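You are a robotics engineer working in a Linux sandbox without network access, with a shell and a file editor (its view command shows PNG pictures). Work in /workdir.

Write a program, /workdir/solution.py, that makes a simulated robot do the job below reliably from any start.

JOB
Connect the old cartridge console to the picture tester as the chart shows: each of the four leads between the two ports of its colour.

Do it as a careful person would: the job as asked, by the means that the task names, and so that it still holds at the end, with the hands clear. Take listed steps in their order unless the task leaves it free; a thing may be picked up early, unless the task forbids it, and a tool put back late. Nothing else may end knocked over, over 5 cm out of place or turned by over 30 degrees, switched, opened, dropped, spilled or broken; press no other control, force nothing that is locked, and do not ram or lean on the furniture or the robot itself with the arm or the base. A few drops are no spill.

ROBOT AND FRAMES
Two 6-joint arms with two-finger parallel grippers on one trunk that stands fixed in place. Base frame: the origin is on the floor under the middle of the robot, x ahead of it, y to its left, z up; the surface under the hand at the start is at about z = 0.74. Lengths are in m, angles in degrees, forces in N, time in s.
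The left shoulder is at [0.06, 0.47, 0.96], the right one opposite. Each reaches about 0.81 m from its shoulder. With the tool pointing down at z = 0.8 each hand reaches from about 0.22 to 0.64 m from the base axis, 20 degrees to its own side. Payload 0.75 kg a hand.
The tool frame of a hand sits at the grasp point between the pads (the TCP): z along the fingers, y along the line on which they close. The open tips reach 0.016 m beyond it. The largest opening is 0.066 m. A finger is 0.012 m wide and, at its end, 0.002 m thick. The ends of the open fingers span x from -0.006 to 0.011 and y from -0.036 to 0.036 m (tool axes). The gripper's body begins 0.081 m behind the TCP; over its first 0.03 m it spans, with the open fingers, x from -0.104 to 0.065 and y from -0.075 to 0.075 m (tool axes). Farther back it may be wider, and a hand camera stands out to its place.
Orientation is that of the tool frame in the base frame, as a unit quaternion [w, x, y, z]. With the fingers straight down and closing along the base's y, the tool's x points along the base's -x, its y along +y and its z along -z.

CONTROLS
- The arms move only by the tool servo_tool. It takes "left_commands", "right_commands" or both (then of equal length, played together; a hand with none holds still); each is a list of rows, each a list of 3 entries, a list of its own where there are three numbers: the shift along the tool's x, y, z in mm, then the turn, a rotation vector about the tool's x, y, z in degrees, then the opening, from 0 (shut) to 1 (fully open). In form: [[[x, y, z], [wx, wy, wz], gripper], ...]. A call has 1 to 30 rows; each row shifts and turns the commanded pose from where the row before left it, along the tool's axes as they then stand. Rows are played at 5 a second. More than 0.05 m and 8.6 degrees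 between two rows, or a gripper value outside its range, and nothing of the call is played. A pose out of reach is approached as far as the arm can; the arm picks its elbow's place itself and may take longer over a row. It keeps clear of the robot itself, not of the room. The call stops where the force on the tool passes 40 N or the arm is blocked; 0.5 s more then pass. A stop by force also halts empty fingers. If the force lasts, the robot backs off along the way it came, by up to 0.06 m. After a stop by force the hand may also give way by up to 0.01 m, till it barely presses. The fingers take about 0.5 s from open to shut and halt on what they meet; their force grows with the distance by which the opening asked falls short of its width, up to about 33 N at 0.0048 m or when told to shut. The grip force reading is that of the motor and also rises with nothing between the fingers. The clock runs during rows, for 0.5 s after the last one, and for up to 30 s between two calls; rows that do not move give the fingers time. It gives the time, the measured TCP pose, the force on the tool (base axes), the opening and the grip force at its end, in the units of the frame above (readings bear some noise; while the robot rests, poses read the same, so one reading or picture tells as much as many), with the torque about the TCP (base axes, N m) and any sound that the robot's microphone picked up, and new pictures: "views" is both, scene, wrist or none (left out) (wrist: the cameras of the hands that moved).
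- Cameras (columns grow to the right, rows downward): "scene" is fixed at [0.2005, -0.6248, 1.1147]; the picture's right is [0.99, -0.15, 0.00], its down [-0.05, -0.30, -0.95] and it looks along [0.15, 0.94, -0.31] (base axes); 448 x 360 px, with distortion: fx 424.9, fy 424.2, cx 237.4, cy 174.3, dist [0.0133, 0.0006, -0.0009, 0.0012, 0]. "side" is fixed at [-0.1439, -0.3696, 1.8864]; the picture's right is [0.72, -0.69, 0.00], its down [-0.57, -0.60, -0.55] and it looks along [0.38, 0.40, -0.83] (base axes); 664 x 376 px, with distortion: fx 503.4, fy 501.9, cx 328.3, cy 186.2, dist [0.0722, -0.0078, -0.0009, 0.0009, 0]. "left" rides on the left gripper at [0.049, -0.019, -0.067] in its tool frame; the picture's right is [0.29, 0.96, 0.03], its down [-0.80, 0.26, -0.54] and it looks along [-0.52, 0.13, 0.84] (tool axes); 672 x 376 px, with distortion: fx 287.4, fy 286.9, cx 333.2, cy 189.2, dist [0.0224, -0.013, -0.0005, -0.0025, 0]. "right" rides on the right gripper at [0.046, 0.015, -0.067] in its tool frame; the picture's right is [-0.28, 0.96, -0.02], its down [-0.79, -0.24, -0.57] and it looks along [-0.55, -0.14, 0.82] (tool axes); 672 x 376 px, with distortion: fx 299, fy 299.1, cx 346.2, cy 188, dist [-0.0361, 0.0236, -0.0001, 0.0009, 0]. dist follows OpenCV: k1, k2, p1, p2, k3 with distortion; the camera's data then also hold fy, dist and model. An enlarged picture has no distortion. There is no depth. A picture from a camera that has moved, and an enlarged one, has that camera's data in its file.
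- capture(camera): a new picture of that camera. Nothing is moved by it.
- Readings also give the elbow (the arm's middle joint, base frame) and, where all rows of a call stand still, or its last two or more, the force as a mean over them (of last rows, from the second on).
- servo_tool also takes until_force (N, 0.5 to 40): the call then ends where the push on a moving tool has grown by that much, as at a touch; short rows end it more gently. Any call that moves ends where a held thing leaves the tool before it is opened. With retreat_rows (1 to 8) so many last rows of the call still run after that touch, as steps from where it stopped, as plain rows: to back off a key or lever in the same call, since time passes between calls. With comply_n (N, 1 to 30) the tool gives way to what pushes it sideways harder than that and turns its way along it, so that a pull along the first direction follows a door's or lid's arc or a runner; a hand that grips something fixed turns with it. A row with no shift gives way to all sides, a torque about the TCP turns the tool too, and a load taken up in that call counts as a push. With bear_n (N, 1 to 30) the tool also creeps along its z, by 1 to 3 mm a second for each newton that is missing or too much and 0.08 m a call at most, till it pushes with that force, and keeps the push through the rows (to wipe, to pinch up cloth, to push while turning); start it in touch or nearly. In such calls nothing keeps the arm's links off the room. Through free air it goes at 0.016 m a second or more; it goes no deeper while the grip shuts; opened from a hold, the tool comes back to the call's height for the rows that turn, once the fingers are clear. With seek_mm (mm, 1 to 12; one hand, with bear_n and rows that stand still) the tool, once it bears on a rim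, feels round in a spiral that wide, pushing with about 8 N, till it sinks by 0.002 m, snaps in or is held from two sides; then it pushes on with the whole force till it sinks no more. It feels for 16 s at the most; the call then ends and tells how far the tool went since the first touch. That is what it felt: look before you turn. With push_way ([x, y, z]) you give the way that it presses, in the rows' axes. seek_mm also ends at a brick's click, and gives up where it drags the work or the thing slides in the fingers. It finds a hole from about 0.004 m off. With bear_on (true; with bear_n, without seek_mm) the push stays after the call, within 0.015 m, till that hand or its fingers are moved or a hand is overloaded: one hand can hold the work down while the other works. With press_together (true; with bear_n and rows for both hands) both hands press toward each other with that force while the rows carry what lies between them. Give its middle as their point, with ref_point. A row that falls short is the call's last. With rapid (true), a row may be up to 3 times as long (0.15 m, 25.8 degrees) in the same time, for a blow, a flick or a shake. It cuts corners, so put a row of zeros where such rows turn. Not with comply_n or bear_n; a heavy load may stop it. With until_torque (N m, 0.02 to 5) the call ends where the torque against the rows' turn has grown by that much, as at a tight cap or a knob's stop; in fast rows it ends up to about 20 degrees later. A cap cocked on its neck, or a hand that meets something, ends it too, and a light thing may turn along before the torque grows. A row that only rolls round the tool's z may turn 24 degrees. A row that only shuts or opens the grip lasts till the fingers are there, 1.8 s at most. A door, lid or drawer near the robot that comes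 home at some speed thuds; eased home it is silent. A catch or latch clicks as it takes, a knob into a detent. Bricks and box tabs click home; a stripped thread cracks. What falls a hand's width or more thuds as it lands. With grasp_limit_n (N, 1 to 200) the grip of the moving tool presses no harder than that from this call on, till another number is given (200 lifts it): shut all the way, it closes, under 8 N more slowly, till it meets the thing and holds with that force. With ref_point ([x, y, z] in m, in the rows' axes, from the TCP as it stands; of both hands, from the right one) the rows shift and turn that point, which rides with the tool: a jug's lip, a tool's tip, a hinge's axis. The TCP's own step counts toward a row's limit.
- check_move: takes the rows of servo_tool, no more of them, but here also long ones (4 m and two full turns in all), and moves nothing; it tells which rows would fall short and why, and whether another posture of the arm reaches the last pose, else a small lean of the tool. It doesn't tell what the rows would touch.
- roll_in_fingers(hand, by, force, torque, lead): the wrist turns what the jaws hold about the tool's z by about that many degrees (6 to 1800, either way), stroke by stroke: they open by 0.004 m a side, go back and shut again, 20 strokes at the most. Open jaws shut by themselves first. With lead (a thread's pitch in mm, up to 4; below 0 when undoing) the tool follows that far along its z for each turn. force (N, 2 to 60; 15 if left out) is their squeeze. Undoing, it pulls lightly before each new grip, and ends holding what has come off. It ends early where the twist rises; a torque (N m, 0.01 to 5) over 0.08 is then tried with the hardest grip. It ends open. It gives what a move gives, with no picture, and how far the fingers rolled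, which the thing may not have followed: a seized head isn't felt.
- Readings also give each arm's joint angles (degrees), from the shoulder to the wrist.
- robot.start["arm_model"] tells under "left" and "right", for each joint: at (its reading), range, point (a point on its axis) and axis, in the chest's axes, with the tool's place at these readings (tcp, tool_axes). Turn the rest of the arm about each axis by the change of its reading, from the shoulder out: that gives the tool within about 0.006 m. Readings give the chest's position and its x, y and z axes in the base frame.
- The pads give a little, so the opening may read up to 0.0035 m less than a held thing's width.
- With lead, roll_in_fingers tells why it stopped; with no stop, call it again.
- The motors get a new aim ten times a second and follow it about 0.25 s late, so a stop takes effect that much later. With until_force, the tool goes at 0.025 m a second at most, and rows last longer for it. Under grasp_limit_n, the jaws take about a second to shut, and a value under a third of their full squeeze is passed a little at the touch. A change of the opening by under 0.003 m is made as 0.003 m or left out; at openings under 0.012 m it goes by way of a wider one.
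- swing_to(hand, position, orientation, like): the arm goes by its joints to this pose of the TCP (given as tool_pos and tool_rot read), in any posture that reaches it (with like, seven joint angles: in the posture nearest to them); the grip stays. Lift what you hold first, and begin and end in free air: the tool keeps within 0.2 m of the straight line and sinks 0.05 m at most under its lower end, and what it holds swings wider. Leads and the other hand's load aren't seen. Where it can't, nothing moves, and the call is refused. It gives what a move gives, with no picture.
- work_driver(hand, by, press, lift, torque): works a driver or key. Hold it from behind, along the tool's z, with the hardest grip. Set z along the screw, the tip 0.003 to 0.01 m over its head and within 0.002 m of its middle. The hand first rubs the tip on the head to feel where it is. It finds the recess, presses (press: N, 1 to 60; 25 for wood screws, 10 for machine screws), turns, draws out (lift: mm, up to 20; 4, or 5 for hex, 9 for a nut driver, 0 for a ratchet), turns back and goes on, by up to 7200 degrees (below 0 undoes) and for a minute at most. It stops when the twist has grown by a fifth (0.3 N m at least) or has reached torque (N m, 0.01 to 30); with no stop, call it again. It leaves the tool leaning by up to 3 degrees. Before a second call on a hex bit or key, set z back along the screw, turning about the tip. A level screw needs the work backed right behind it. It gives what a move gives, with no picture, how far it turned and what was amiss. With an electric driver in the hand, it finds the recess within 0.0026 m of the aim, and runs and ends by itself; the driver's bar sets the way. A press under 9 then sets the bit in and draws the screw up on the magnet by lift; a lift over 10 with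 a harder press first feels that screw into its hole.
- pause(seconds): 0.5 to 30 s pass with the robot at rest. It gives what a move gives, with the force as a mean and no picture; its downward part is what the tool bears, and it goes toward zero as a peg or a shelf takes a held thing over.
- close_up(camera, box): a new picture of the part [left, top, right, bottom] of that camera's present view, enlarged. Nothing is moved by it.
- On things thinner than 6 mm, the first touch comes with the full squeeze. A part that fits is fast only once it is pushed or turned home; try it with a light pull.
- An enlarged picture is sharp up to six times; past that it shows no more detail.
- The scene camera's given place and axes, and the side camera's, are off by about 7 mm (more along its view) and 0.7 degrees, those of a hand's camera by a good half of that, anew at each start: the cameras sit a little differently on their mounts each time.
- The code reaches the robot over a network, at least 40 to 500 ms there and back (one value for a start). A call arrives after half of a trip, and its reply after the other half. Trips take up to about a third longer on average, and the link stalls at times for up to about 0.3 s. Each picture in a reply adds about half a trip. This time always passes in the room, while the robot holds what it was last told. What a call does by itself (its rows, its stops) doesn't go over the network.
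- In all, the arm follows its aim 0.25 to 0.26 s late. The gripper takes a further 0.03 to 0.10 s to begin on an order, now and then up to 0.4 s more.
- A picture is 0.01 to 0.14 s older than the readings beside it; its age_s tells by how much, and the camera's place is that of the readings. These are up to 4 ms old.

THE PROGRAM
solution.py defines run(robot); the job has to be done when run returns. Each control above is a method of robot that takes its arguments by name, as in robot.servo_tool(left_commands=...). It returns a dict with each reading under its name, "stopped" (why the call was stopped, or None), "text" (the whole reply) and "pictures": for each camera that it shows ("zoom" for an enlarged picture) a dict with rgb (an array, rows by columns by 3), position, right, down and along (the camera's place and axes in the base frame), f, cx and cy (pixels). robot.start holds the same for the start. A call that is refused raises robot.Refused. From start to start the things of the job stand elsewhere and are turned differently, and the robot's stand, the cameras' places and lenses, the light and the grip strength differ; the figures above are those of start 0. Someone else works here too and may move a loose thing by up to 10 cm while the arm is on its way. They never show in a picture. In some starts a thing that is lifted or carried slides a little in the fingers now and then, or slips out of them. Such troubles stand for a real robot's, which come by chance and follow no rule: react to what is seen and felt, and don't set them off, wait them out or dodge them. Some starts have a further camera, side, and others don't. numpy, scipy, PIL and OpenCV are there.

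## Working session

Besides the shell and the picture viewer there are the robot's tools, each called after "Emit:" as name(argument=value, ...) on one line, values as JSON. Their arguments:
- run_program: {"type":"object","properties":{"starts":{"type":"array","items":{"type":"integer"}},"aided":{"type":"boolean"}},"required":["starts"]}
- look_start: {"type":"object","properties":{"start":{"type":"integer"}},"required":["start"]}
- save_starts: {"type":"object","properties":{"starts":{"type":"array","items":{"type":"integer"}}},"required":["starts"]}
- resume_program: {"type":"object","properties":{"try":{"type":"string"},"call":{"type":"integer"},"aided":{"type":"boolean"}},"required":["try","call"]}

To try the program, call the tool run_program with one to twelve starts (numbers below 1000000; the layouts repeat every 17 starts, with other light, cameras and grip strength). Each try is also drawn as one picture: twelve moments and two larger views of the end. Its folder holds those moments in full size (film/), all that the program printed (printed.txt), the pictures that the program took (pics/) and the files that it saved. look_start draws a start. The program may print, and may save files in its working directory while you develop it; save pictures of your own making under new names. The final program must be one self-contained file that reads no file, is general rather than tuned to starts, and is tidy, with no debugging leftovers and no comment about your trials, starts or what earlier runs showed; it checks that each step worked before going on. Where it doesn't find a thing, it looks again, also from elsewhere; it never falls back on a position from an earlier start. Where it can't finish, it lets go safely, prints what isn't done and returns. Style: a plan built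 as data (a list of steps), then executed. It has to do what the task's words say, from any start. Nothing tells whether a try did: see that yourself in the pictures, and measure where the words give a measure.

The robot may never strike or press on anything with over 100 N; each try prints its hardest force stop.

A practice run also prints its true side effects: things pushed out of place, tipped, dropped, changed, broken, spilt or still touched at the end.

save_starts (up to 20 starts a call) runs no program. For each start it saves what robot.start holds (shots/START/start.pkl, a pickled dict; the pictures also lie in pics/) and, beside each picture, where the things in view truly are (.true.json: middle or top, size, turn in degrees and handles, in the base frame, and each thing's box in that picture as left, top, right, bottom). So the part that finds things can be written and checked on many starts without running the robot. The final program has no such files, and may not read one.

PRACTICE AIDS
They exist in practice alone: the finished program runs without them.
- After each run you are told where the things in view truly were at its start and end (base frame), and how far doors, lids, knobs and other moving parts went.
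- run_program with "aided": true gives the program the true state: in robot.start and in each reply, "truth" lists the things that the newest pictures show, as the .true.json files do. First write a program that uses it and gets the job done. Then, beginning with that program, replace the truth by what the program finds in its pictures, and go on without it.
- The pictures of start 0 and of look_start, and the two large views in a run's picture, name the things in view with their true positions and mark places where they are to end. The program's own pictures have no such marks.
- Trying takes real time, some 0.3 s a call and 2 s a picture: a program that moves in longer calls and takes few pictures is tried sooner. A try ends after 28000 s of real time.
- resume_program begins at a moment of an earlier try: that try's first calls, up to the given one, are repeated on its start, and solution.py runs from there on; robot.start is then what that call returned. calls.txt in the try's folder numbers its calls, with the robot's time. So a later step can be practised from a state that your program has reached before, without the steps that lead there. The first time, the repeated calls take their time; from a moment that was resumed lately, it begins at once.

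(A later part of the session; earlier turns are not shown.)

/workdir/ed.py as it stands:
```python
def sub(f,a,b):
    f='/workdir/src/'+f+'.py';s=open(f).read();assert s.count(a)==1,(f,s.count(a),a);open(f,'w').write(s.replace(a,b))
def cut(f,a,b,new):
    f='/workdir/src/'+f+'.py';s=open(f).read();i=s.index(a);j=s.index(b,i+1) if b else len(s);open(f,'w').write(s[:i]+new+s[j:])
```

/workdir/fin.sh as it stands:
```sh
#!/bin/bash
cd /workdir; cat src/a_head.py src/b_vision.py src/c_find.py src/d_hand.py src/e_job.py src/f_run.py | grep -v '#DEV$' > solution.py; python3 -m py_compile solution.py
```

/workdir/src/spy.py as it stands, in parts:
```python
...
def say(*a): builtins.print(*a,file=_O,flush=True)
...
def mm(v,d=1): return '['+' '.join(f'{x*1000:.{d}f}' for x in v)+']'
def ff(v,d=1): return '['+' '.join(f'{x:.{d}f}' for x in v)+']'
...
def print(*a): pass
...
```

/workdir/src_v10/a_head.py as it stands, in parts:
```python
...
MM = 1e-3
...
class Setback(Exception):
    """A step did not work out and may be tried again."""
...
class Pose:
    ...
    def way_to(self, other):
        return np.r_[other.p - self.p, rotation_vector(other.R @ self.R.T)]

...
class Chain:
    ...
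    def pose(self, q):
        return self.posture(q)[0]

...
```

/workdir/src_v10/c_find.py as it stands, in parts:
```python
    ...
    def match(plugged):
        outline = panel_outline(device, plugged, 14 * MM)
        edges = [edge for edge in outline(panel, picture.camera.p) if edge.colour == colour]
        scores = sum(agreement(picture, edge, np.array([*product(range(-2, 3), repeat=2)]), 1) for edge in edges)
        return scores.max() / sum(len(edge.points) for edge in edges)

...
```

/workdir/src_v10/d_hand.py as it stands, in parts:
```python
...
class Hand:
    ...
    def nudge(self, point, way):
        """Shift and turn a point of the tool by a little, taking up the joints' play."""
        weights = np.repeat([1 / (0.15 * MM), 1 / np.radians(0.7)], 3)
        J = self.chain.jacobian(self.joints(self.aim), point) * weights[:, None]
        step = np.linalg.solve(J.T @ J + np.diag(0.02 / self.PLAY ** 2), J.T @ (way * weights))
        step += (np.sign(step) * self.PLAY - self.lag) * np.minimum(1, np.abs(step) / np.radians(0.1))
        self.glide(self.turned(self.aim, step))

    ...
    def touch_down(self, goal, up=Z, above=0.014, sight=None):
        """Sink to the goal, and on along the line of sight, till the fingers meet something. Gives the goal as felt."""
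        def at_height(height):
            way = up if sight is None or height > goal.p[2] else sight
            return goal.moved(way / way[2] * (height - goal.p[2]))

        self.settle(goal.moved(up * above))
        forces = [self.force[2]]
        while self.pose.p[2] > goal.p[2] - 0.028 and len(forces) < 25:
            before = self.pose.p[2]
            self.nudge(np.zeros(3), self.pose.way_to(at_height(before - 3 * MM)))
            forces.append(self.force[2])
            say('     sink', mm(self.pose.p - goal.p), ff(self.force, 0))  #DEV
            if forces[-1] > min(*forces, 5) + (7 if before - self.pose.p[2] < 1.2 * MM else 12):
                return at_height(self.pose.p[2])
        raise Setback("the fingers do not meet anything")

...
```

```bash
cd /workdir && cat > /tmp/e.py <<'E'
from ed import *
cut('d_hand','        forces = [self.force[2]]\n','        raise Setback("the fingers do not meet','''        forces, heights = [self.force[2]], [np.inf, np.inf, self.pose.p[2]]
        while heights[-1] > goal.p[2] - 0.028 and len(forces) < 25:
            self.nudge(np.zeros(3), self.pose.way_to(at_height(heights[-1] - 3 * MM)))
            forces.append(self.force[2])
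            heights.append(self.pose.p[2])
            say('     sink', mm(self.pose.p - goal.p), ff(self.force, 0))  #DEV
            slowed, stalled = heights[-2] - heights[-1] < 1.2 * MM, heights[-4] - heights[-1] < 0.3 * MM
            if stalled or forces[-1] > min(*forces, 5) + (7 if slowed else 12):
                return at_height(heights[-1])
''')
E
PYTHONPATH=/workdir python /tmp/e.py; cat > /tmp/s.py <<'E'
import glob,re
n=0
for f in sorted(sum([glob.glob(f'/workdir/runs/{r}_start*/out.txt') for r in('057','058','062','065','067')],[])):
    z=[]
    for l in open(f):
        m=re.match(r'\s+sink \[\S+ \S+ (\S+)\] \[\S+ \S+ (\S+)\]',l)
        if m:
            z.append((float(m[1]),m[2]));n+=1
            if len(z)>3 and abs(z[-4][0]-z[-1][0])<1.0 and max(float(q[1]) for q in z[-4:-1])<9 and '067_start3409' not in f: print(f,z[-5:])
        elif 'EVENT' not in l: z=[]
print(n)
E
python /tmp/s.py
```

```text
/workdir/runs/057_start36/out.txt [(3.0, '-0'), (4.9, '2'), (3.3, '3'), (2.8, '6')]
/workdir/runs/057_start40/out.txt [(10.9, '1'), (9.6, '5'), (9.5, '8'), (8.6, '1'), (9.2, '1')]
/workdir/runs/057_start77/out.txt [(9.5, '2'), (9.2, '1'), (9.2, '1'), (9.2, '2')]
/workdir/runs/057_start77/out.txt [(9.5, '2'), (9.2, '1'), (9.2, '1'), (9.2, '2'), (9.2, '1')]
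/workdir/runs/057_start77/out.txt [(9.2, '1'), (9.2, '1'), (9.2, '2'), (9.2, '1'), (9.2, '1')]
/workdir/runs/057_start77/out.txt [(9.2, '1'), (9.2, '2'), (9.2, '1'), (9.2, '1'), (9.2, '1')]
/workdir/runs/057_start77/out.txt [(9.2, '2'), (9.2, '1'), (9.2, '1'), (9.2, '1'), (9.2, '2')]
/workdir/runs/057_start77/out.txt [(9.2, '1'), (9.2, '1'), (9.2, '1'), (9.2, '2'), (9.2, '1')]
/workdir/runs/057_start77/out.txt [(9.2, '1'), (9.2, '1'), (9.2, '2'), (9.2, '1'), (9.2, '1')]
/workdir/runs/057_start77/out.txt [(9.2, '1'), (9.2, '2'), (9.2, '1'), (9.2, '1'), (9.2, '2')]
/workdir/runs/057_start77/out.txt [(9.2, '2'), (9.2, '1'), (9.2, '1'), (9.2, '2'), (9.2, '1')]
/workdir/runs/057_start77/out.txt [(9.2, '1'), (9.2, '1'), (9.2, '2'), (9.2, '1'), (9.2, '1')]
/workdir/runs/057_start77/out.txt [(9.2, '1'), (9.2, '2'), (9.2, '1'), (9.2, '1'), (9.2, '0')]
/workdir/runs/057_start77/out.txt [(9.2, '2'), (9.2, '1'), (9.2, '1'), (9.2, '0'), (9.2, '2')]
/workdir/runs/057_start77/out.txt [(9.2, '1'), (9.2, '1'), (9.2, '0'), (9.2, '2'), (9.2, '2')]
/workdir/runs/057_start77/out.txt [(9.2, '1'), (9.2, '0'), (9.2, '2'), (9.2, '2'), (9.2, '1')]
/workdir/runs/057_start77/out.txt [(9.2, '0'), (9.2, '2'), (9.2, '2'), (9.2, '1'), (9.2, '1')]
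/workdir/runs/057_start77/out.txt [(9.2, '2'), (9.2, '2'), (9.2, '1'), (9.2, '1'), (9.2, '1')]
/workdir/runs/057_start77/out.txt [(9.2, '2'), (9.2, '1'), (9.2, '1'), (9.2, '1'), (9.2, '1')]
/workdir/runs/057_start77/out.txt [(9.2, '1'), (9.2, '1'), (9.2, '1'), (9.2, '1'), (9.2, '2')]
/workdir/runs/057_start77/out.txt [(9.2, '1'), (9.2, '1'), (9.2, '1'), (9.2, '2'), (9.2, '2')]
/workdir/runs/057_start77/out.txt [(9.2, '1'), (9.2, '1'), (9.2, '2'), (9.2, '2'), (9.2, '2')]
/workdir/runs/057_start77/out.txt [(9.2, '1'), (9.2, '2'), (9.2, '2'), (9.2, '2'), (9.2, '1')]
/workdir/runs/057_start77/out.txt [(8.7, '2'), (8.7, '1'), (8.7, '1'), (8.7, '1')]
/workdir/runs/057_start77/out.txt [(8.7, '2'), (8.7, '1'), (8.7, '1'), (8.7, '1'), (8.7, '2')]
/workdir/runs/057_start77/out.txt [(8.7, '1'), (8.7, '1'), (8.7, '1'), (8.7, '2'), (8.7, '1')]
/workdir/runs/057_start77/out.txt [(8.7, '1'), (8.7, '1'), (8.7, '2'), (8.7, '1'), (8.7, '2')]
/workdir/runs/057_start77/out.txt [(8.7, '1'), (8.7, '2'), (8.7, '1'), (8.7, '2'), (8.7, '2')]
/workdir/runs/057_start77/out.txt [(8.7, '2'), (8.7, '1'), (8.7, '2'), (8.7, '2'), (8.7, '2')]
/workdir/runs/057_start77/out.txt [(8.7, '1'), (8.7, '2'), (8.7, '2'), (8.7, '2'), (8.7, '1')]
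/workdir/runs/057_start77/out.txt [(8.7, '2'), (8.7, '2'), (8.7, '2'), (8.7, '1'), (8.7, '1')]
/workdir/runs/057_start77/out.txt [(8.7, '2'), (8.7, '2'), (8.7, '1'), (8.7, '1'), (8.7, '1')]
/workdir/runs/057_start77/out.txt [(8.7, '2'), (8.7, '1'), (8.7, '1'), (8.7, '1'), (8.7, '1')]
/workdir/runs/057_start77/out.txt [(8.7, '1'), (8.7, '1'), (8.7, '1'), (8.7, '1'), (8.7, '0')]
/workdir/runs/057_start77/out.txt [(8.7, '1'), (8.7, '1'), (8.7, '1'), (8.7, '0'), (8.7, '1')]
/workdir/runs/057_start77/out.txt [(8.7, '1'), (8.7, '1'), (8.7, '0'), (8.7, '1'), (8.7, '2')]
/workdir/runs/057_start77/out.txt [(8.7, '1'), (8.7, '0'), (8.7, '1'), (8.7, '2'), (8.7, '2')]
/workdir/runs/057_start77/out.txt [(8.7, '0'), (8.7, '1'), (8.7, '2'), (8.7, '2'), (8.7, '2')]
/workdir/runs/057_start77/out.txt [(8.7, '1'), (8.7, '2'), (8.7, '2'), (8.7, '2'), (8.7, '1')]
/workdir/runs/057_start77/out.txt [(8.7, '2'), (8.7, '2'), (8.7, '2'), (8.7, '1'), (8.7, '1')]
/workdir/runs/057_start77/out.txt [(8.7, '2'), (8.7, '2'), (8.7, '1'), (8.7, '1'), (8.7, '2')]
/workdir/runs/057_start77/out.txt [(8.7, '2'), (8.7, '1'), (8.7, '1'), (8.7, '2'), (8.7, '1')]
/workdir/runs/057_start77/out.txt [(8.7, '1'), (8.7, '1'), (8.7, '2'), (8.7, '1'), (8.7, '1')]
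/workdir/runs/057_start77/out.txt [(8.7, '1'), (8.7, '2'), (8.7, '1'), (8.7, '1'), (8.7, '2')]
/workdir/runs/057_start77/out.txt [(10.2, '2'), (9.7, '2'), (9.7, '1'), (9.1, '1'), (9.1, '1')]
/workdir/runs/057_start77/out.txt [(9.7, '2'), (9.7, '1'), (9.1, '1'), (9.1, '1'), (9.1, '2')]
/workdir/runs/057_start77/out.txt [(9.7, '1'), (9.1, '1'), (9.1, '1'), (9.1, '2'), (9.1, '1')]
/workdir/runs/057_start77/out.txt [(9.1, '1'), (9.1, '1'), (9.1, '2'), (9.1, '1'), (9.1, '1')]
/workdir/runs/057_start77/out.txt [(6.8, '3'), (5.5, '1'), (5.5, '1'), (5.5, '1'), (5.5, '1')]
/workdir/runs/057_start77/out.txt [(5.5, '1'), (5.5, '1'), (5.5, '1'), (5.5, '1'), (5.5, '2')]
/workdir/runs/057_start77/out.txt [(5.5, '1'), (5.5, '1'), (5.5, '1'), (5.5, '2'), (5.5, '0')]
/workdir/runs/057_start77/out.txt [(5.5, '1'), (5.5, '1'), (5.5, '2'), (5.5, '0'), (5.5, '1')]
/workdir/runs/057_start77/out.txt [(5.5, '1'), (5.5, '2'), (5.5, '0'), (5.5, '1'), (5.5, '1')]
/workdir/runs/057_start77/out.txt [(5.5, '2'), (5.5, '0'), (5.5, '1'), (5.5, '1'), (5.5, '1')]
/workdir/runs/057_start77/out.txt [(5.5, '0'), (5.5, '1'), (5.5, '1'), (5.5, '1'), (5.5, '1')]
/workdir/runs/057_start77/out.txt [(5.5, '1'), (5.5, '1'), (5.5, '1'), (5.5, '1'), (5.5, '1')]
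/workdir/runs/057_start77/out.txt [(5.5, '1'), (5.5, '1'), (5.5, '1'), (5.5, '1'), (5.5, '1')]
/workdir/runs/057_start77/out.txt [(5.5, '1'), (5.5, '1'), (5.5, '1'), (5.5, '1'), (5.5, '1')]
/workdir/runs/057_start77/out.txt [(5.5, '1'), (5.5, '1'), (5.5, '1'), (5.5, '1'), (5.5, '2')]
/workdir/runs/057_start77/out.txt [(5.5, '1'), (5.5, '1'), (5.5, '1'), (5.5, '2'), (5.5, '1')]
/workdir/runs/057_start77/out.txt [(9.3, '2'), (6.7, '1'), (6.6, '2'), (6.6, '2'), (6.6, '2')]
/workdir/runs/057_start77/out.txt [(6.7, '1'), (6.6, '2'), (6.6, '2'), (6.6, '2'), (6.6, '2')]
/workdir/runs/057_start77/out.txt [(6.6, '2'), (6.6, '2'), (6.6, '2'), (6.6, '2'), (6.6, '1')]
/workdir/runs/057_start77/out.txt [(6.6, '2'), (6.6, '2'), (6.6, '2'), (6.6, '1'), (6.6, '1')]
/workdir/runs/057_start77/out.txt [(6.6, '2'), (6.6, '2'), (6.6, '1'), (6.6, '1'), (6.6, '2')]
/workdir/runs/057_start77/out.txt [(6.6, '2'), (6.6, '1'), (6.6, '1'), (6.6, '2'), (6.6, '2')]
/workdir/runs/057_start77/out.txt [(6.6, '1'), (6.6, '1'), (6.6, '2'), (6.6, '2'), (6.6, '2')]
/workdir/runs/057_start77/out.txt [(6.6, '1'), (6.6, '2'), (6.6, '2'), (6.6, '2'), (6.6, '1')]
/workdir/runs/057_start77/out.txt [(6.6, '2'), (6.6, '2'), (6.6, '2'), (6.6, '1'), (6.6, '2')]
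/workdir/runs/057_start77/out.txt [(6.6, '2'), (6.6, '2'), (6.6, '1'), (6.6, '2'), (6.6, '1')]
/workdir/runs/057_start77/out.txt [(6.6, '2'), (6.6, '1'), (6.6, '2'), (6.6, '1'), (6.6, '1')]
/workdir/runs/057_start77/out.txt [(6.6, '1'), (6.6, '2'), (6.6, '1'), (6.6, '1'), (6.6, '2')]
/workdir/runs/057_start77/out.txt [(6.6, '2'), (6.6, '1'), (6.6, '1'), (6.6, '2'), (6.6, '1')]
/workdir/runs/057_start77/out.txt [(6.6, '1'), (6.6, '1'), (6.6, '2'), (6.6, '1'), (6.6, '2')]
/workdir/runs/057_start77/out.txt [(6.6, '1'), (6.6, '2'), (6.6, '1'), (6.6, '2'), (6.6, '2')]
/workdir/runs/057_start77/out.txt [(6.6, '2'), (6.6, '1'), (6.6, '2'), (6.6, '2'), (6.6, '1')]
/workdir/runs/057_start77/out.txt [(6.6, '1'), (6.6, '2'), (6.6, '2'), (6.6, '1'), (6.6, '1')]
/workdir/runs/057_start77/out.txt [(6.6, '2'), (6.6, '2'), (6.6, '1'), (6.6, '1'), (6.6, '2')]
/workdir/runs/057_start77/out.txt [(6.6, '2'), (6.6, '1'), (6.6, '1'), (6.6, '2'), (6.6, '1')]
/workdir/runs/057_start77/out.txt [(6.6, '1'), (6.6, '1'), (6.6, '2'), (6.6, '1'), (6.6, '0')]
/workdir/runs/057_start77/out.txt [(8.9, '1'), (6.1, '0'), (5.4, '2'), (5.4, '2'), (5.4, '4')]
/workdir/runs/057_start77/out.txt [(6.1, '0'), (5.4, '2'), (5.4, '2'), (5.4, '4'), (5.4, '3')]
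/workdir/runs/057_start77/out.txt [(5.4, '2'), (5.4, '2'), (5.4, '4'), (5.4, '3'), (5.4, '3')]
/workdir/runs/057_start77/out.txt [(5.4, '2'), (5.4, '4'), (5.4, '3'), (5.4, '3'), (5.4, '3')]
/workdir/runs/057_start77/out.txt [(5.4, '4'), (5.4, '3'), (5.4, '3'), (5.4, '3'), (5.4, '4')]
/workdir/runs/057_start77/out.txt [(5.4, '3'), (5.4, '3'), (5.4, '3'), (5.4, '4'), (5.4, '4')]
/workdir/runs/057_start77/out.txt [(5.4, '3'), (5.4, '3'), (5.4, '4'), (5.4, '4'), (5.4, '4')]
/workdir/runs/057_start77/out.txt [(5.4, '3'), (5.4, '4'), (5.4, '4'), (5.4, '4'), (5.4, '3')]
/workdir/runs/057_start77/out.txt [(5.4, '4'), (5.4, '4'), (5.4, '4'), (5.4, '3'), (5.4, '3')]
/workdir/runs/057_start77/out.txt [(5.4, '4'), (5.4, '4'), (5.4, '3'), (5.4, '3'), (5.4, '3')]
/workdir/runs/057_start77/out.txt [(5.4, '4'), (5.4, '3'), (5.4, '3'), (5.4, '3'), (5.4, '3')]
/workdir/runs/057_start77/out.txt [(5.4, '3'), (5.4, '3'), (5.4, '3'), (5.4, '3'), (5.4, '4')]
/workdir/runs/057_start77/out.txt [(5.4, '3'), (5.4, '3'), (5.4, '3'), (5.4, '4'), (5.4, '3')]
/workdir/runs/057_start77/out.txt [(5.4, '3'), (5.4, '3'), (5.4, '4'), (5.4, '3'), (5.4, '3')]
/workdir/runs/057_start77/out.txt [(5.4, '3'), (5.4, '4'), (5.4, '3'), (5.4, '3'), (5.4, '3')]
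/workdir/runs/057_start77/out.txt [(5.4, '4'), (5.4, '3'), (5.4, '3'), (5.4, '3'), (5.4, '4')]
/workdir/runs/057_start77/out.txt [(5.4, '3'), (5.4, '3'), (5.4, '3'), (5.4, '4'), (5.4, '4')]
/workdir/runs/057_start77/out.txt [(5.4, '3'), (5.4, '3'), (5.4, '4'), (5.4, '4'), (5.4, '4')]
/workdir/runs/057_start77/out.txt [(5.4, '3'), (5.4, '4'), (5.4, '4'), (5.4, '4'), (5.4, '4')]
/workdir/runs/057_start77/out.txt [(5.4, '4'), (5.4, '4'), (5.4, '4'), (5.4, '4'), (5.4, '5')]
/workdir/runs/057_start77/out.txt [(8.3, '2'), (6.0, '1'), (5.8, '2'), (5.8, '1'), (5.8, '2')]
/workdir/runs/057_start77/out.txt [(6.0, '1'), (5.8, '2'), (5.8, '1'), (5.8, '2'), (5.8, '2')]
/workdir/runs/057_start77/out.txt [(5.8, '2'), (5.8, '1'), (5.8, '2'), (5.8, '2'), (5.8, '1')]
/workdir/runs/057_start77/out.txt [(5.8, '1'), (5.8, '2'), (5.8, '2'), (5.8, '1'), (5.8, '2')]
/workdir/runs/057_start77/out.txt [(5.8, '2'), (5.8, '2'), (5.8, '1'), (5.8, '2'), (5.8, '2')]
/workdir/runs/057_start77/out.txt [(5.8, '2'), (5.8, '1'), (5.8, '2'), (5.8, '2'), (5.8, '1')]
/workdir/runs/057_start77/out.txt [(5.8, '1'), (5.8, '2'), (5.8, '2'), (5.8, '1'), (5.8, '1')]
/workdir/runs/057_start77/out.txt [(5.8, '2'), (5.8, '2'), (5.8, '1'), (5.8, '1'), (5.8, '0')]
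/workdir/runs/057_start77/out.txt [(5.8, '2'), (5.8, '1'), (5.8, '1'), (5.8, '0'), (5.8, '2')]
/workdir/runs/057_start77/out.txt [(5.8, '1'), (5.8, '1'), (5.8, '0'), (5.8, '2'), (5.8, '1')]
/workdir/runs/057_start77/out.txt [(5.8, '1'), (5.8, '0'), (5.8, '2'), (5.8, '1'), (5.8, '1')]
/workdir/runs/057_start77/out.txt [(5.8, '0'), (5.8, '2'), (5.8, '1'), (5.8, '1'), (5.8, '2')]
/workdir/runs/057_start77/out.txt [(5.8, '2'), (5.8, '1'), (5.8, '1'), (5.8, '2'), (5.8, '2')]
/workdir/runs/057_start77/out.txt [(5.8, '1'), (5.8, '1'), (5.8, '2'), (5.8, '2'), (5.8, '2')]
/workdir/runs/057_start77/out.txt [(5.8, '1'), (5.8, '2'), (5.8, '2'), (5.8, '2'), (5.8, '1')]
/workdir/runs/057_start77/out.txt [(5.8, '2'), (5.8, '2'), (5.8, '2'), (5.8, '1'), (5.8, '2')]
/workdir/runs/057_start77/out.txt [(5.8, '2'), (5.8, '2'), (5.8, '1'), (5.8, '2'), (5.8, '1')]
/workdir/runs/057_start77/out.txt [(5.8, '2'), (5.8, '1'), (5.8, '2'), (5.8, '1'), (5.8, '2')]
/workdir/runs/057_start77/out.txt [(5.8, '1'), (5.8, '2'), (5.8, '1'), (5.8, '2'), (5.8, '1')]
/workdir/runs/057_start77/out.txt [(5.8, '2'), (5.8, '1'), (5.8, '2'), (5.8, '1'), (5.8, '2')]
/workdir/runs/062_start123456/out.txt [(5.8, '2'), (5.1, '4'), (3.3, '8'), (3.5, '6'), (4.2, '1')]
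/workdir/runs/065_start3409/out.txt [(8.4, '1'), (8.0, '1'), (7.1, '3'), (7.1, '3'), (7.1, '4')]
2889
```

```bash
cd /workdir && ./fin.sh && wc -l solution.py && grep -n "#DEV\|say(\|note(\|truth\|pickle\|open(" solution.py | head; python -m pyflakes solution.py 2>/dev/null | head; mkdir -p src_v11 && cp src/*.py src_v11/ && cp solution.py solution_v11.py
```

```text
1351 solution.py
```

```bash
cd /workdir && sed -n 1,520p solution.py
```

```text
"""Connect the cartridge console to the picture tester with the four coloured leads.

The right hand serves the tester and the left hand the console. A hand measures fingertips, plug
and port with its own camera, so the errors of the arm's readings cancel out.
Lengths are in metres unless multiplied by MM.
"""
import re
from collections import namedtuple
from contextlib import suppress
from itertools import combinations, islice, product

import cv2
import numpy as np
from scipy.ndimage import maximum_filter1d, median_filter
from scipy.spatial.transform import Rotation

MM = 1e-3
X, Y, Z = np.eye(3)

HAND_FOR = {"tester": "right", "console": "left"}
# Ports along each front panel, in mm to the left of its middle.
PORTS = {"tester": {"white": 72, "red": 32, "yellow": -14, "black": -72},
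         "console": {"black": 70, "yellow": 10, "white": -30, "red": -70}}
RING, RING_INSIDE, HOLE, BLACK_RING = 8.52 * MM, 5.38 * MM, 4.5 * MM, 9.02 * MM
PORT_HEIGHT = 35 * MM
# Mixes of R, G and B in which each colour is brighter than its surroundings.
CHANNEL = {"red": (1, -1, 0), "yellow": (.5, .5, -1), "white": (.1, .3, .6), "black": (-.8, -.2, 0)}

# A plug's frame lies at its shoulder, with x along the metal barrel.
RADIUS = 6.03 * MM
BARREL = dict.fromkeys(CHANNEL, 7.85 * MM) | {"black": 9.55 * MM}
PLUG_WIDTH = (7.5 * MM, 11.2 * MM)       # what the gripper may read when shut on a plug
# Distances behind the shoulder, and the plug's radius there.
PROFILE = MM * np.array([[0, 27, 31, 31.5, 41], [6.03, 6.03, 5, 4.1, 2.6]])
# How much too near to the camera a held plug of each colour looks.
RANGE_BIAS = {"red": 0, "yellow": -0.1 * MM, "white": 1.1 * MM, "black": -0.5 * MM}
# Edges of a fingertip in mm: their two ends, and the side on which the finger is not.
FINGER_EDGES = [((6, 2, 14), (10.8, 10.4, -8), (1, 1, 0)), ((5, 0.7, 16), (-5, 0.7, 16), (0, 0, 1)),
                ((-6.5, 1.3, 14), (-10.3, 1.3, -8), (-1, 0, 0))]

SURFACE = 0.74       # rough height of the table, good enough to aim a camera
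# Where plugs are looked for: so far ahead of their device's panel, and so far outward from it.
SURVEY = [(-0.1, 0.13), (-0.1, 0.25), (-0.2, 0.22), (-0.1, 0), (-0.18, 0.1), (-0.02, 0.2), (-0.18, -0.04),
          (-0.1, -0.13), (0, 0.3), (-0.14, 0.35)]
TILT = 35            # lean of the hand over a plug, at which its camera sees the port
# Places of a plug's tip in mm from its port: on the way there, with the port in view, and to try for its mouth.
FAR, MIDWAY, NEAR = (-30, 0, 70), (-20, 0, 35), (-11, 0, 14)
MOUTH_SPOTS = [(0, -0.7), (0, -0.7), (0, -1.7), (0, 0.3), (0, -0.7)]
ROLL, TWIST = 9, 12  # degrees by which a plug is rocked to work it into its port
PLUG_OPENING, SNUG_OPENING = 0.36, 0.21
SPRING = np.array([0.008, 0.015, 0, 0, 0, 0.25])      # how far a plug may shift and turn when it is put down
TRAVEL_HEIGHT = 0.86
PUSH = 9             # N, about what a device bears before it slides
SHOVE = 0.025        # how far a device may be slid back to make room for the hand
STROKES, TRIES, ROUNDS = 20, 3, 2


class Setback(Exception):
    """A step did not work out and may be tried again."""


# ---------------------------------------------------------------- geometry

def unit(v):
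    return v / np.linalg.norm(v, axis=-1, keepdims=True)


def rotation(vector):
    return cv2.Rodrigues(np.array(vector, float))[0]


def turn(axis, degrees):
    return rotation(axis * np.radians(degrees))


def rotation_vector(R):
    return Rotation.from_matrix(R).as_rotvec()


def angle_about(axis, a, b):
    """The turn about axis, in radians, that carries direction a to direction b."""
    return np.arctan2(axis @ np.cross(a, b), a @ b - (a @ axis) * (b @ axis))


class Pose:
    """A frame: its origin p and its axes, the columns of R."""

    def __init__(self, p=(0, 0, 0), R=np.eye(3)):
        self.p, self.R = np.array(p, float), R

    def __matmul__(self, other):
        return Pose(self.at(other.p), self.R @ other.R)

    def at(self, points):
        return self.p + np.asarray(points) @ self.R.T

    def local(self, points):
        return (np.asarray(points) - self.p) @ self.R

    def inverse(self):
        return Pose(-self.p @ self.R, self.R.T)

    def moved(self, shift, spin=(0, 0, 0)):
        return Pose(self.p + shift, rotation(spin) @ self.R)

    def way_to(self, other):
        return np.r_[other.p - self.p, rotation_vector(other.R @ self.R.T)]

    def heading(self):
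        return np.degrees(angle_about(Z, X, self.R[:, 0]))

    def level(self):
        return Pose(self.p, turn(Z, self.heading()))


class Chain:
    """Kinematics of one arm, with the elbow up. bend, 1 or -1, is the way in which the wrist is bent."""

    JOINTS = [0, 1, 3, 4, 5, 6]

    def __init__(self, model, chest):
        self.home = np.radians(model["at"])[self.JOINTS]
        self.limits = np.array(model["range"])[self.JOINTS]
        self.axes = unit(np.array(model["axis"], float)[self.JOINTS])
        self.points = np.array(model["point"])[self.JOINTS] + chest
        self.tool = Pose(model["tcp"] + chest, rotation(rotation_vector(np.transpose(model["tool_axes"]))))
        self.zero = self.posture(np.zeros(6))

    def posture(self, q):
        """The tool's pose, the joints' axes and a point on each."""
        link, axes, points = Pose(), [], []
        for axis, point, angle in zip(self.axes, self.points, q - self.home):
            axes.append(link.R @ axis)
            points.append(link.at(point))
            R = rotation(axis * angle)
            link = link @ Pose(point - R @ point, R)
        return link @ self.tool, np.array(axes), np.array(points)

    def pose(self, q):
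        return self.posture(q)[0]

    def jacobian(self, q, point):
        """Shift and turn of a point of the tool for each radian of each joint."""
        tool, axes, points = self.posture(q)
        return np.c_[np.cross(axes, tool.at(point) - points), axes].T

    def joints(self, pose, bend):
        """Joint angles for a pose; beyond reach, those of the stretched arm."""
        tool, axes, (base, shoulder, elbow, _, wrist, _) = self.zero
        goal = pose.at(tool.local(wrist))
        q = np.zeros(6)
        q[0] = angle_about(axes[0], wrist - base, goal - base)
        span = rotation(-axes[0] * q[0]) @ (goal - base) + base - shoulder
        upper, fore = elbow - shoulder, wrist - elbow
        cosine = (span @ span - upper @ upper - fore @ fore) / (2 * np.linalg.norm(upper) * np.linalg.norm(fore))
        q[2] = np.arccos(np.clip(cosine, -1, 1)) - angle_about(axes[2], upper, fore)
        q[1] = angle_about(axes[1], upper + rotation(axes[2] * q[2]) @ fore, span)
        rest = pose.R @ tool.R.T
        for axis, angle in zip(axes[:3], q):
            rest = rotation(-axis * angle) @ rest
        q[4] = bend * np.arccos(np.clip(axes[5] @ rest @ axes[5], -1, 1))
        q[3] = angle_about(axes[3], rotation(axes[4] * q[4]) @ axes[5], rest @ axes[5])
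        rest = rotation(-axes[4] * q[4]) @ rotation(-axes[3] * q[3]) @ rest
        q[5] = angle_about(axes[5], axes[4], rest @ axes[4])
        return q

    def leeway(self, way, bends=(1, -1)):
        """Degrees left, on a way through poses, to a joint's limit, a straight elbow or a straight wrist."""
        def left(bend):
            q = np.degrees(np.unwrap([self.joints(pose, bend) for pose in way], axis=0))
            room = np.minimum(q - self.limits[:, 0], self.limits[:, 1] - q)
            room[:, [3, 5]] *= np.abs(np.sin(np.radians(q[:, [4]])))
            return min(room.min(), q[:, 2].min() - 20, np.abs(q[:, 4]).min() - 6)
        return max(map(left, bends))


# Boxes round the parts of a hand in the tool frame: three for the fingers, then rail, camera, motor and wrist.
HAND_BOXES = MM * np.array([[(-6, -15, -15), (6, 15, 16)], [(-17, -26, -45), (17, 26, -15)],
                            [(-27, -38, -67), (27, 38, -45)], [(-30, -76, -95), (30, 76, -67)],
                            [(30, -30, -105), (69, 30, -64)], [(-108, -25, -130), (-30, 25, -92)],
                            [(-35, -40, -240), (35, 40, -95)]])
HAND_POINTS = np.array([point for box in HAND_BOXES for point in
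                        product(*(np.linspace(low, high, int((high - low) / 0.04) + 2) for low, high in box.T))])
FINGERTIP = Z * 16 * MM
PLATE_EDGE = 0.18
ROBOT_PLATE = np.array([[(-1, -1, 0), (PLATE_EDGE, 1, 0.838)]])
# Boxes in the frame of a device's panel: its body first, then the chart behind it and the cartridge.
CHART = [(160, -110, -100), (300, 110, 250)]
BOXES = {"tester": MM * np.array([[(0, -107, -100), (103, 107, 48)], CHART]),
         "console": MM * np.array([[(0, -107, -100), (103, 107, 27)], CHART, [(66, -49, 0), (82, 49, 57)]])}
PLUG_BOX = MM * np.array([[(-45, -3, -100), (0, 3, 3)]])


def distance(points, boxes):
    """The least distance between points and boxes, negative if a point is inside."""
    beyond = np.maximum(boxes[:, :1] - points, points - boxes[:, 1:])
    return np.min(np.linalg.norm(np.maximum(beyond, 0), axis=-1) + np.minimum(beyond.max(-1), 0))


def facing(heading, tilt):
    """The tool's axes with its camera side toward the heading and its fingers tilted that way."""
    return turn(Z, heading) @ turn(Y, -tilt) @ turn(X, 180)


def grip_pose(tilt, roll=0, flip=0):
    """The tool's pose in the frame of a plug that it takes from the table."""
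    R = facing(0, tilt) @ turn(Z, flip)
    corners = MM * np.array([[-6, 0, 16], [6, 0, 16]]) @ R.T
    place = [-12 * MM - corners[:, 0].max(), 0, -RADIUS - corners[:, 2].min()]
    return Pose(R=turn(X, roll)) @ Pose(place, R)


# ---------------------------------------------------------------- fitting outlines to pictures

Edge = namedtuple("Edge", "colour points along outward")
Fit = namedtuple("Fit", "pose share count")


class Picture:
    """An undistorted picture, with the camera's place corrected by mount (camera axes)."""

    def __init__(self, shot, mount):
        self.rgb = shot["rgb"].astype(np.float32)
        self.size = np.array(self.rgb.shape[1::-1])
        self.f, self.centre = shot["f"], np.array([shot["cx"], shot["cy"]])
        R = rotation(rotation_vector(np.c_[shot["right"], shot["down"], shot["along"]]))
        self.camera = Pose(shot["position"] + R @ mount, R)
        self.clear = np.pad(np.ones(self.size[::-1] - 6, np.float32), 3)
        self.gradients = {}

    def project(self, points):
        local = self.camera.local(points)
        return local[..., :2] / np.maximum(local[..., 2:], MM) * self.f + self.centre

    def hide(self, points):
        """Disregard the part of the picture that a convex thing covers."""
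        corners = np.clip(self.project(points), -5000, 5000).round().astype(np.int32)
        cv2.fillConvexPoly(self.clear, cv2.convexHull(corners), 0)

    def sees(self, points):
        pixels = self.project(points)
        return sample(self.clear, pixels.reshape(-1, *pixels.shape[-2:])).reshape(pixels.shape[:-1]) == 1

    def gradient(self, colour, blur):
        """The gradient of a colour's channel without smooth shading, in units of the picture's noise."""
        if (colour, blur) not in self.gradients:
            channel = self.rgb @ np.float32(CHANNEL[colour])
            band = cv2.GaussianBlur(channel, (0, 0), blur) - cv2.GaussianBlur(channel, (0, 0), 3 * blur)
            slope = np.dstack(np.gradient(band)[::-1])
            self.gradients[colour, blur] = slope / (3 * np.median(np.linalg.norm(slope, axis=2)) + 0.3 / blur)
        return self.gradients[colour, blur]

    def direction(self, colour, blur):
        """The gradient's direction, fading out where there is no edge."""
        slope = self.gradient(colour, blur)
        return slope / np.sqrt(1 + np.sum(slope ** 2, 2, keepdims=True))

    def trace(self, edge):
        """An edge's pixels and its outward normals there."""
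        pixels = self.project(edge.points)
        normals = unit(self.project(edge.points + edge.along * 1e-4) - pixels)[..., ::-1] * (1, -1)
        outward = self.project(edge.points + edge.outward * 1e-4) - pixels
        return pixels, normals * np.sign(np.sum(normals * outward, -1, keepdims=True))


def sample(image, pixels, interpolation=cv2.INTER_LINEAR):
    return cv2.remap(image, pixels.astype(np.float32), None, interpolation)


def panel_outline(device, plugged, length=0):
    """The rings round the ports, and so much of the plugs in them. A panel's frame has x into the device and z up."""
    angles = np.linspace(0, 2 * np.pi, 48, endpoint=False)[:, None]

    def edges(pose, eye):
        for colour, place in PORTS[device].items():
            middle = pose.at(Y * place * MM)
            side = unit(np.cross(pose.R[:, 0], eye - middle))
            outward = np.cos(angles) * side + np.sin(angles) * np.cross(side, pose.R[:, 0])
            along = np.roll(outward, 12, 0)
            part = slice(25 if colour in plugged else 48)
            radius = BLACK_RING if colour == "black" else RING
            yield Edge(colour, middle + outward[part] * radius, along[part], outward[part])
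            if colour != "black" and colour not in plugged:
                radius = HOLE if colour == "white" else RING_INSIDE
                yield Edge(colour, middle + outward[::2] * radius, along[::2], -outward[::2])
            if colour in plugged and length:
                yield from islice(plug_outline(colour, length)(Pose(middle, pose.R), eye), 2)
    return edges


def plug_outline(colour, length):
    """So much of a plug's two sides, and its shoulder."""
    behind = np.linspace(1.5 * MM, length, 24)[:, None]
    radius = np.interp(behind, *PROFILE)
    angles = np.radians(np.linspace(-60, 60, 17))[:, None]

    def edges(pose, eye):
        axis = pose.R[:, 0]
        side = np.cross(axis, eye - pose.p)
        sine = radius / np.linalg.norm(side)
        side = unit(side)
        top = np.cross(side, axis)
        for sign in (1, -1):
            outward = sign * side * np.sqrt(1 - sine ** 2) + top * sine
            yield Edge(colour, pose.p - behind * axis + radius * outward, axis, outward)
        # Seen from the front, only the thin barrel of the black plug leaves the far rim in sight.
        rim = -top if colour == "black" and axis @ (eye - pose.p) > 0 else top
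        yield Edge(colour, pose.p + (RADIUS - 0.4 * MM) * (np.cos(angles) * rim + np.sin(angles) * side),
                   np.cos(angles) * side - np.sin(angles) * rim, axis)
    return edges


def finger_outline(width):
    """The ends of both fingers, in the tool frame."""
    def edges(pose, eye):
        for sign in (1, -1):
            for start, end, outward in FINGER_EDGES:
                line = np.linspace(start, end, 16) * MM + Y * width / 2
                points = pose.at(line * (1, sign, 1))
                yield Edge("black", points, unit(points[1] - points[0]), pose.R @ np.multiply(outward, (1, sign, 1)))
    return edges


def finger_hulls(width):
    """Corners of each finger in the tool frame."""
    finger = MM * np.array([(6.5, 0, 16.5), (6.5, 2, 16.5), (-6.5, 0, 16.5), (20, 0, -45), (20, 25, -45),
                            (-17, 0, -45), (-17, 25, -45)]) + Y * width / 2
    return finger, finger * (1, -1, 1)


def plug_hull(length):
    """Points round so much of a plug, in its frame."""
    rim = np.array([turn(X, degrees) @ Y for degrees in range(0, 360, 20)])
    return np.vstack([rim * 4.5 * MM + X * 6 * MM, rim * 6.4 * MM, rim * 6.4 * MM - X * length])


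def agreement(picture, edge, shifts=np.zeros((1, 2)), blur=1.5):
    """How well the picture's gradients match an edge, for each shift in pixels."""
    pixels, normals = picture.trace(edge)
    found = sample(picture.direction(edge.colour, blur), pixels[:, None] + shifts)
    return -np.einsum("psk,pk->s", found, normals)


def search(picture, outline, guess, reach, scales=(1,), turns=(0,)):
    """The guess, shifted by up to reach, scaled and turned in the picture so that it matches best."""
    camera = picture.camera
    sight = guess.p - camera.p
    pixel = sight @ camera.R[:, 2] / picture.f
    blur = max(1.5, round(reach / pixel / 25))
    steps = np.linspace(-1, 1, int(reach / pixel / blur) * 2 + 1) * reach / pixel
    shifts = np.array(list(product(steps, steps)))
    matches = []
    for scale, degrees in product(scales, turns):
        pose = Pose(camera.p + sight * scale, turn(unit(sight), degrees) @ guess.R)
        scores = sum(agreement(picture, edge, shifts, blur) for edge in outline(pose, camera.p))
        matches.append((scores.max(), pose.moved(camera.R[:, :2] @ shifts[scores.argmax()] * pixel * scale)))
    return max(matches, key=lambda match: match[0])[1]


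def nearest_edges(picture, edge, reach, blur):
    """Where the picture has an edge near each point of the given one, its normal and its weight."""
    pixels, normals = picture.trace(edge)
    steps = np.arange(-reach - 0.5, reach + 0.51, 0.5)
    slopes = sample(picture.gradient(edge.colour, blur), pixels[:, None] + steps[:, None] * normals[:, None],
                    cv2.INTER_CUBIC)
    fall = -np.einsum("psk,pk->ps", slopes, normals)
    square = fall > 0.85 * np.linalg.norm(slopes, axis=2)
    peaks = (fall[:, 1:-1] >= fall[:, :-2]) & (fall[:, 1:-1] > fall[:, 2:]) & square[:, 1:-1]
    best = np.argmax(fall[:, 1:-1] * peaks * np.exp(-0.5 * (steps[1:-1] / reach) ** 2), 1) + 1
    before, peak, after = (fall[np.arange(len(fall)), best + i] for i in (-1, 0, 1))
    offsets = steps[best] + np.clip(0.25 * (before - after) / np.minimum(before - 2 * peak + after, -1e-6), -1, 1)
    return pixels + offsets[:, None] * normals, normals, np.clip(peak - 0.6, 0, 1) * peaks.any(1)


def outermost_edges(picture, edge, reach, blur):
    """As nearest_edges, but for a step of either sign, or the end of a shading, beyond which the picture is even."""
    pixels, normals = picture.trace(edge)
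    steps, rows = np.arange(-reach - 3, 1.5 * reach + 9, 0.5), np.arange(len(pixels))
    strip = sample(cv2.GaussianBlur(picture.rgb, (0, 0), min(blur, 0.8)),
                   pixels[:, None] + steps[:, None] * normals[:, None], cv2.INTER_CUBIC)
    slopes = median_filter(np.gradient(strip, 0.5, axis=1), (9, 1, 1))
    size = np.linalg.norm(slopes, axis=2)
    contrast = size[:, 6:-17] / (maximum_filter1d(size, 11, axis=1)[:, 18:-5] + 0.5)
    best = contrast.argmax(1) + 6
    peak = size[rows, best] + 1e-6
    faded = (steps > steps[best, None]) & (maximum_filter1d(size, 5, axis=1, origin=-2) < peak[:, None] / 2)
    end = faded.argmax(1)
    shading = np.clip(np.sum(slopes[rows, end - 9] * slopes[rows, best], 1) / peak ** 2, 0, 1)
    offsets = steps[end] - 1.4 + 2.6 * shading ** 2
    return pixels + offsets[:, None] * normals, normals, np.clip(contrast.max(1) - 0.5, 0, 1) * faded.any(1)


def refine(picture, outline, pose, guess, spread, finder=nearest_edges):
    """Fit an outline to the edges near it. spread is how far the pose may lie from the guess."""
    eye = picture.camera.p

    def points(pose):
        return np.vstack([edge.points for edge in outline(pose, eye)])

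    def errors(pose):
        return np.r_[np.sum((picture.project(points(pose)) - found) * normals, 1), guess.way_to(pose) / spread]

    enlarged = np.linalg.norm(pose.p - eye) / picture.f < 0.17 * MM
    for reach, blur in [(9, 2)] * int(enlarged) + [(4, 1.5), (2.5, 1), (2, 1)]:
        parts = [finder(picture, edge, reach, blur) for edge in outline(pose, eye)]
        found, normals, weights = map(np.concatenate, zip(*parts))
        visible = picture.sees(points(pose))
        for tolerance in reach / np.arange(1, 5):
            error = errors(pose)
            J = np.array([errors(pose.moved(step[:3], step[3:])) - error for step in np.eye(6) * 1e-6]) / 1e-6
            trust = np.r_[weights * visible / (1 + (error[:-6] / tolerance) ** 2) ** 2, np.ones(6)]
            pose = pose.moved(*np.split(-np.linalg.solve(J * trust @ J.T, J * trust @ error), 2))
    good = visible & (weights > 0.3) & (np.abs(errors(pose)[:-6]) < 1.5)
    return Fit(pose, good.sum() / max(visible.sum(), 1), good.sum())


# ---------------------------------------------------------------- finding things

def level_grid(centre, reach, step):
    line = np.arange(-round(reach / step), round(reach / step) + 1) * step
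    return centre + line[:, None, None] * X + line[None, :, None] * Y


def peaks(scores, count):
    """Rows and columns of the highest local maxima."""
    places = np.argwhere((scores >= cv2.dilate(scores, np.ones((9, 9)))) & (scores > 0))
    return sorted(map(tuple, places), key=lambda place: -scores[place])[:count]


def find_fingers(picture, tool, width):
    outline = finger_outline(width)
    start = search(picture, outline, tool, 12 * MM, np.arange(0.85, 1.16, 0.03))
    fit = refine(picture, outline, start, tool, np.repeat([0.02, 0.005], 3))
    return fit.pose if fit.share > 0.65 else None


def find_panel(picture, device, plugged, guess, reach):
    """A device's front panel: pairs of rings suggest poses, and all four rings confirm one."""
    eye, outline = picture.camera.p, panel_outline(device, plugged, 14 * MM)
    pixel = picture.camera.local(guess.p)[2] / picture.f
    blur = max(1, round(MM / pixel))
    grid = level_grid(guess.p, reach + 0.075, 1.2 * MM)
    matches = dict.fromkeys(CHANNEL, 0)
    for edge in outline(guess, eye):
        ring = edge._replace(points=edge.points - guess.R[:, 1] * PORTS[device][edge.colour] * MM)
        for point, normal in zip(ring.points[::2], picture.trace(ring)[1][::2]):
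            found = sample(picture.direction(edge.colour, blur), picture.project(grid + point - guess.p))
            matches[edge.colour] -= found @ normal
    rings = [(PORTS[device][colour] * MM, grid[place]) for colour in matches for place in peaks(matches[colour], 12)]
    poses = []
    for (first, a), (second, b) in combinations(rings, 2):
        if first != second:
            across = (b - a) / (second - first)
            scale = np.linalg.norm(across)
            if abs(scale - 1) < 0.2 and across[1] > 0.6 * scale:
                poses.append(Pose(eye + (a - first * across - eye) / scale, rotation(Z * angle_about(Z, Y, across))))
    poses.sort(key=lambda pose: -sum(agreement(picture, edge, blur=blur + 0.5)[0] for edge in outline(pose, eye)))
    poses = poses[:4] + [search(picture, outline, guess, 0.025, np.arange(0.85, 1.16, 0.03), (-2, 0, 2))]
    fits = [refine(picture, outline, pose, pose, np.repeat([0.03, 0.04], 3)) for pose in poses]
    fits = [fit for fit in fits if fit.share > (0.55 if fit is fits[-1] else 0.68) and fit.count > 60]
    return max(fits, key=lambda fit: fit.count).pose if fits else None


def find_port(picture, device, plugged, colour, panel):
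    """A panel from close by, where the port of this colour may be the only one in view."""
    def outline(port, eye):
        return panel_outline(device, plugged)(port @ middle, eye)

    middle = Pose(Y * -PORTS[device][colour] * MM)
    guess, fits = panel @ middle.inverse(), []
    for ahead, reach, steps in ((0, 3, 1), (0, 6, 2), (3, 6, 2), (-3, 6, 2), (0, 15, 3)):
        start = search(picture, outline, guess @ Pose(X * ahead * MM), reach * MM, 1.03 ** np.arange(-steps, steps + 1))
        start = search(picture, outline, start, 2 * MM, (0.98, 1, 1.02), (-1.5, 0, 1.5))
        fits.append(refine(picture, outline, start, guess, np.full(6, 0.01)))
        if fits[-1].share > 0.7 and fits[-1].count > 30 or fits[-1].count > 100:
            break
    best = max(fits, key=lambda fit: fit.count * fit.share)
    return best.pose @ middle if best.share > 0.5 and best.count > 22 else None


def find_stuck(picture, colour, port):
    """A plug whose tip is in this port, deep or not, straight or cocked."""
    def outline(tip, eye):
        return plug_outline(colour, 20 * MM)(tip @ shoulder, eye)

    shoulder = Pose(X * -BARREL[colour])
    guesses = [port @ Pose(X * (BARREL[colour] - gap * MM), turn(Y, pitch))
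               for gap, pitch in ((0, 0), (3, 0), (6, 0), (6, 12), (6, 24), (6, 36), (6, -12))]
    fits = [refine(picture, outline, guess, guess, np.repeat([0.5 * MM, 0.1], 3)) for guess in guesses]
    best = max(fits, key=lambda fit: fit.count)
    return best.pose @ shoulder if best.share > 0.7 and best.count > 30 else None


def looks_plugged(picture, colour, port):
    """Tells whether a port has a plug in it; None if it is hidden."""
    if not picture.sees(port.at([Y * -RING, Y * RING])).all():
        return None
    *sides, _ = plug_outline(colour, 10 * MM)(port @ Pose(X * -5.5 * MM), picture.camera.p)
    shifts = np.array(list(product(range(-2, 3), repeat=2)))
    match = np.mean([agreement(picture, side, shifts, 1) / len(side.points) for side in sides], 0).max()
    return bool(match > 0.55 or find_stuck(picture, colour, port))


def find_held(picture, colour, guess):
    """A plug between the fingers, where it may have slid along its length."""
    outline, spread, fits = plug_outline(colour, 11 * MM), np.repeat([0.02, 0.15], 3), []
    for slide in (0, -3, 3, -6, 6):
        start = search(picture, outline, guess @ Pose(X * slide * MM), 2 * MM, (0.95, 1, 1.05), (-4, 0, 4))
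        fits.append(refine(picture, outline, start, guess, spread))
        if fits[-1].share > 0.9 and fits[-1].count > 30:
            break
    best = max(fits, key=lambda fit: fit.share * (fit.count > 16))
    if colour == "white" and best.share > 0.5:
        # Its shaded side may be darker than the ground behind it.
        best = refine(picture, outline, best.pose, guess, spread, outermost_edges)
    plug = best.pose.moved(unit(best.pose.p - picture.camera.p) * RANGE_BIAS[colour])
    return plug if best.share > 0.65 and best.count > 16 else None


def top_view(picture, grid):
```

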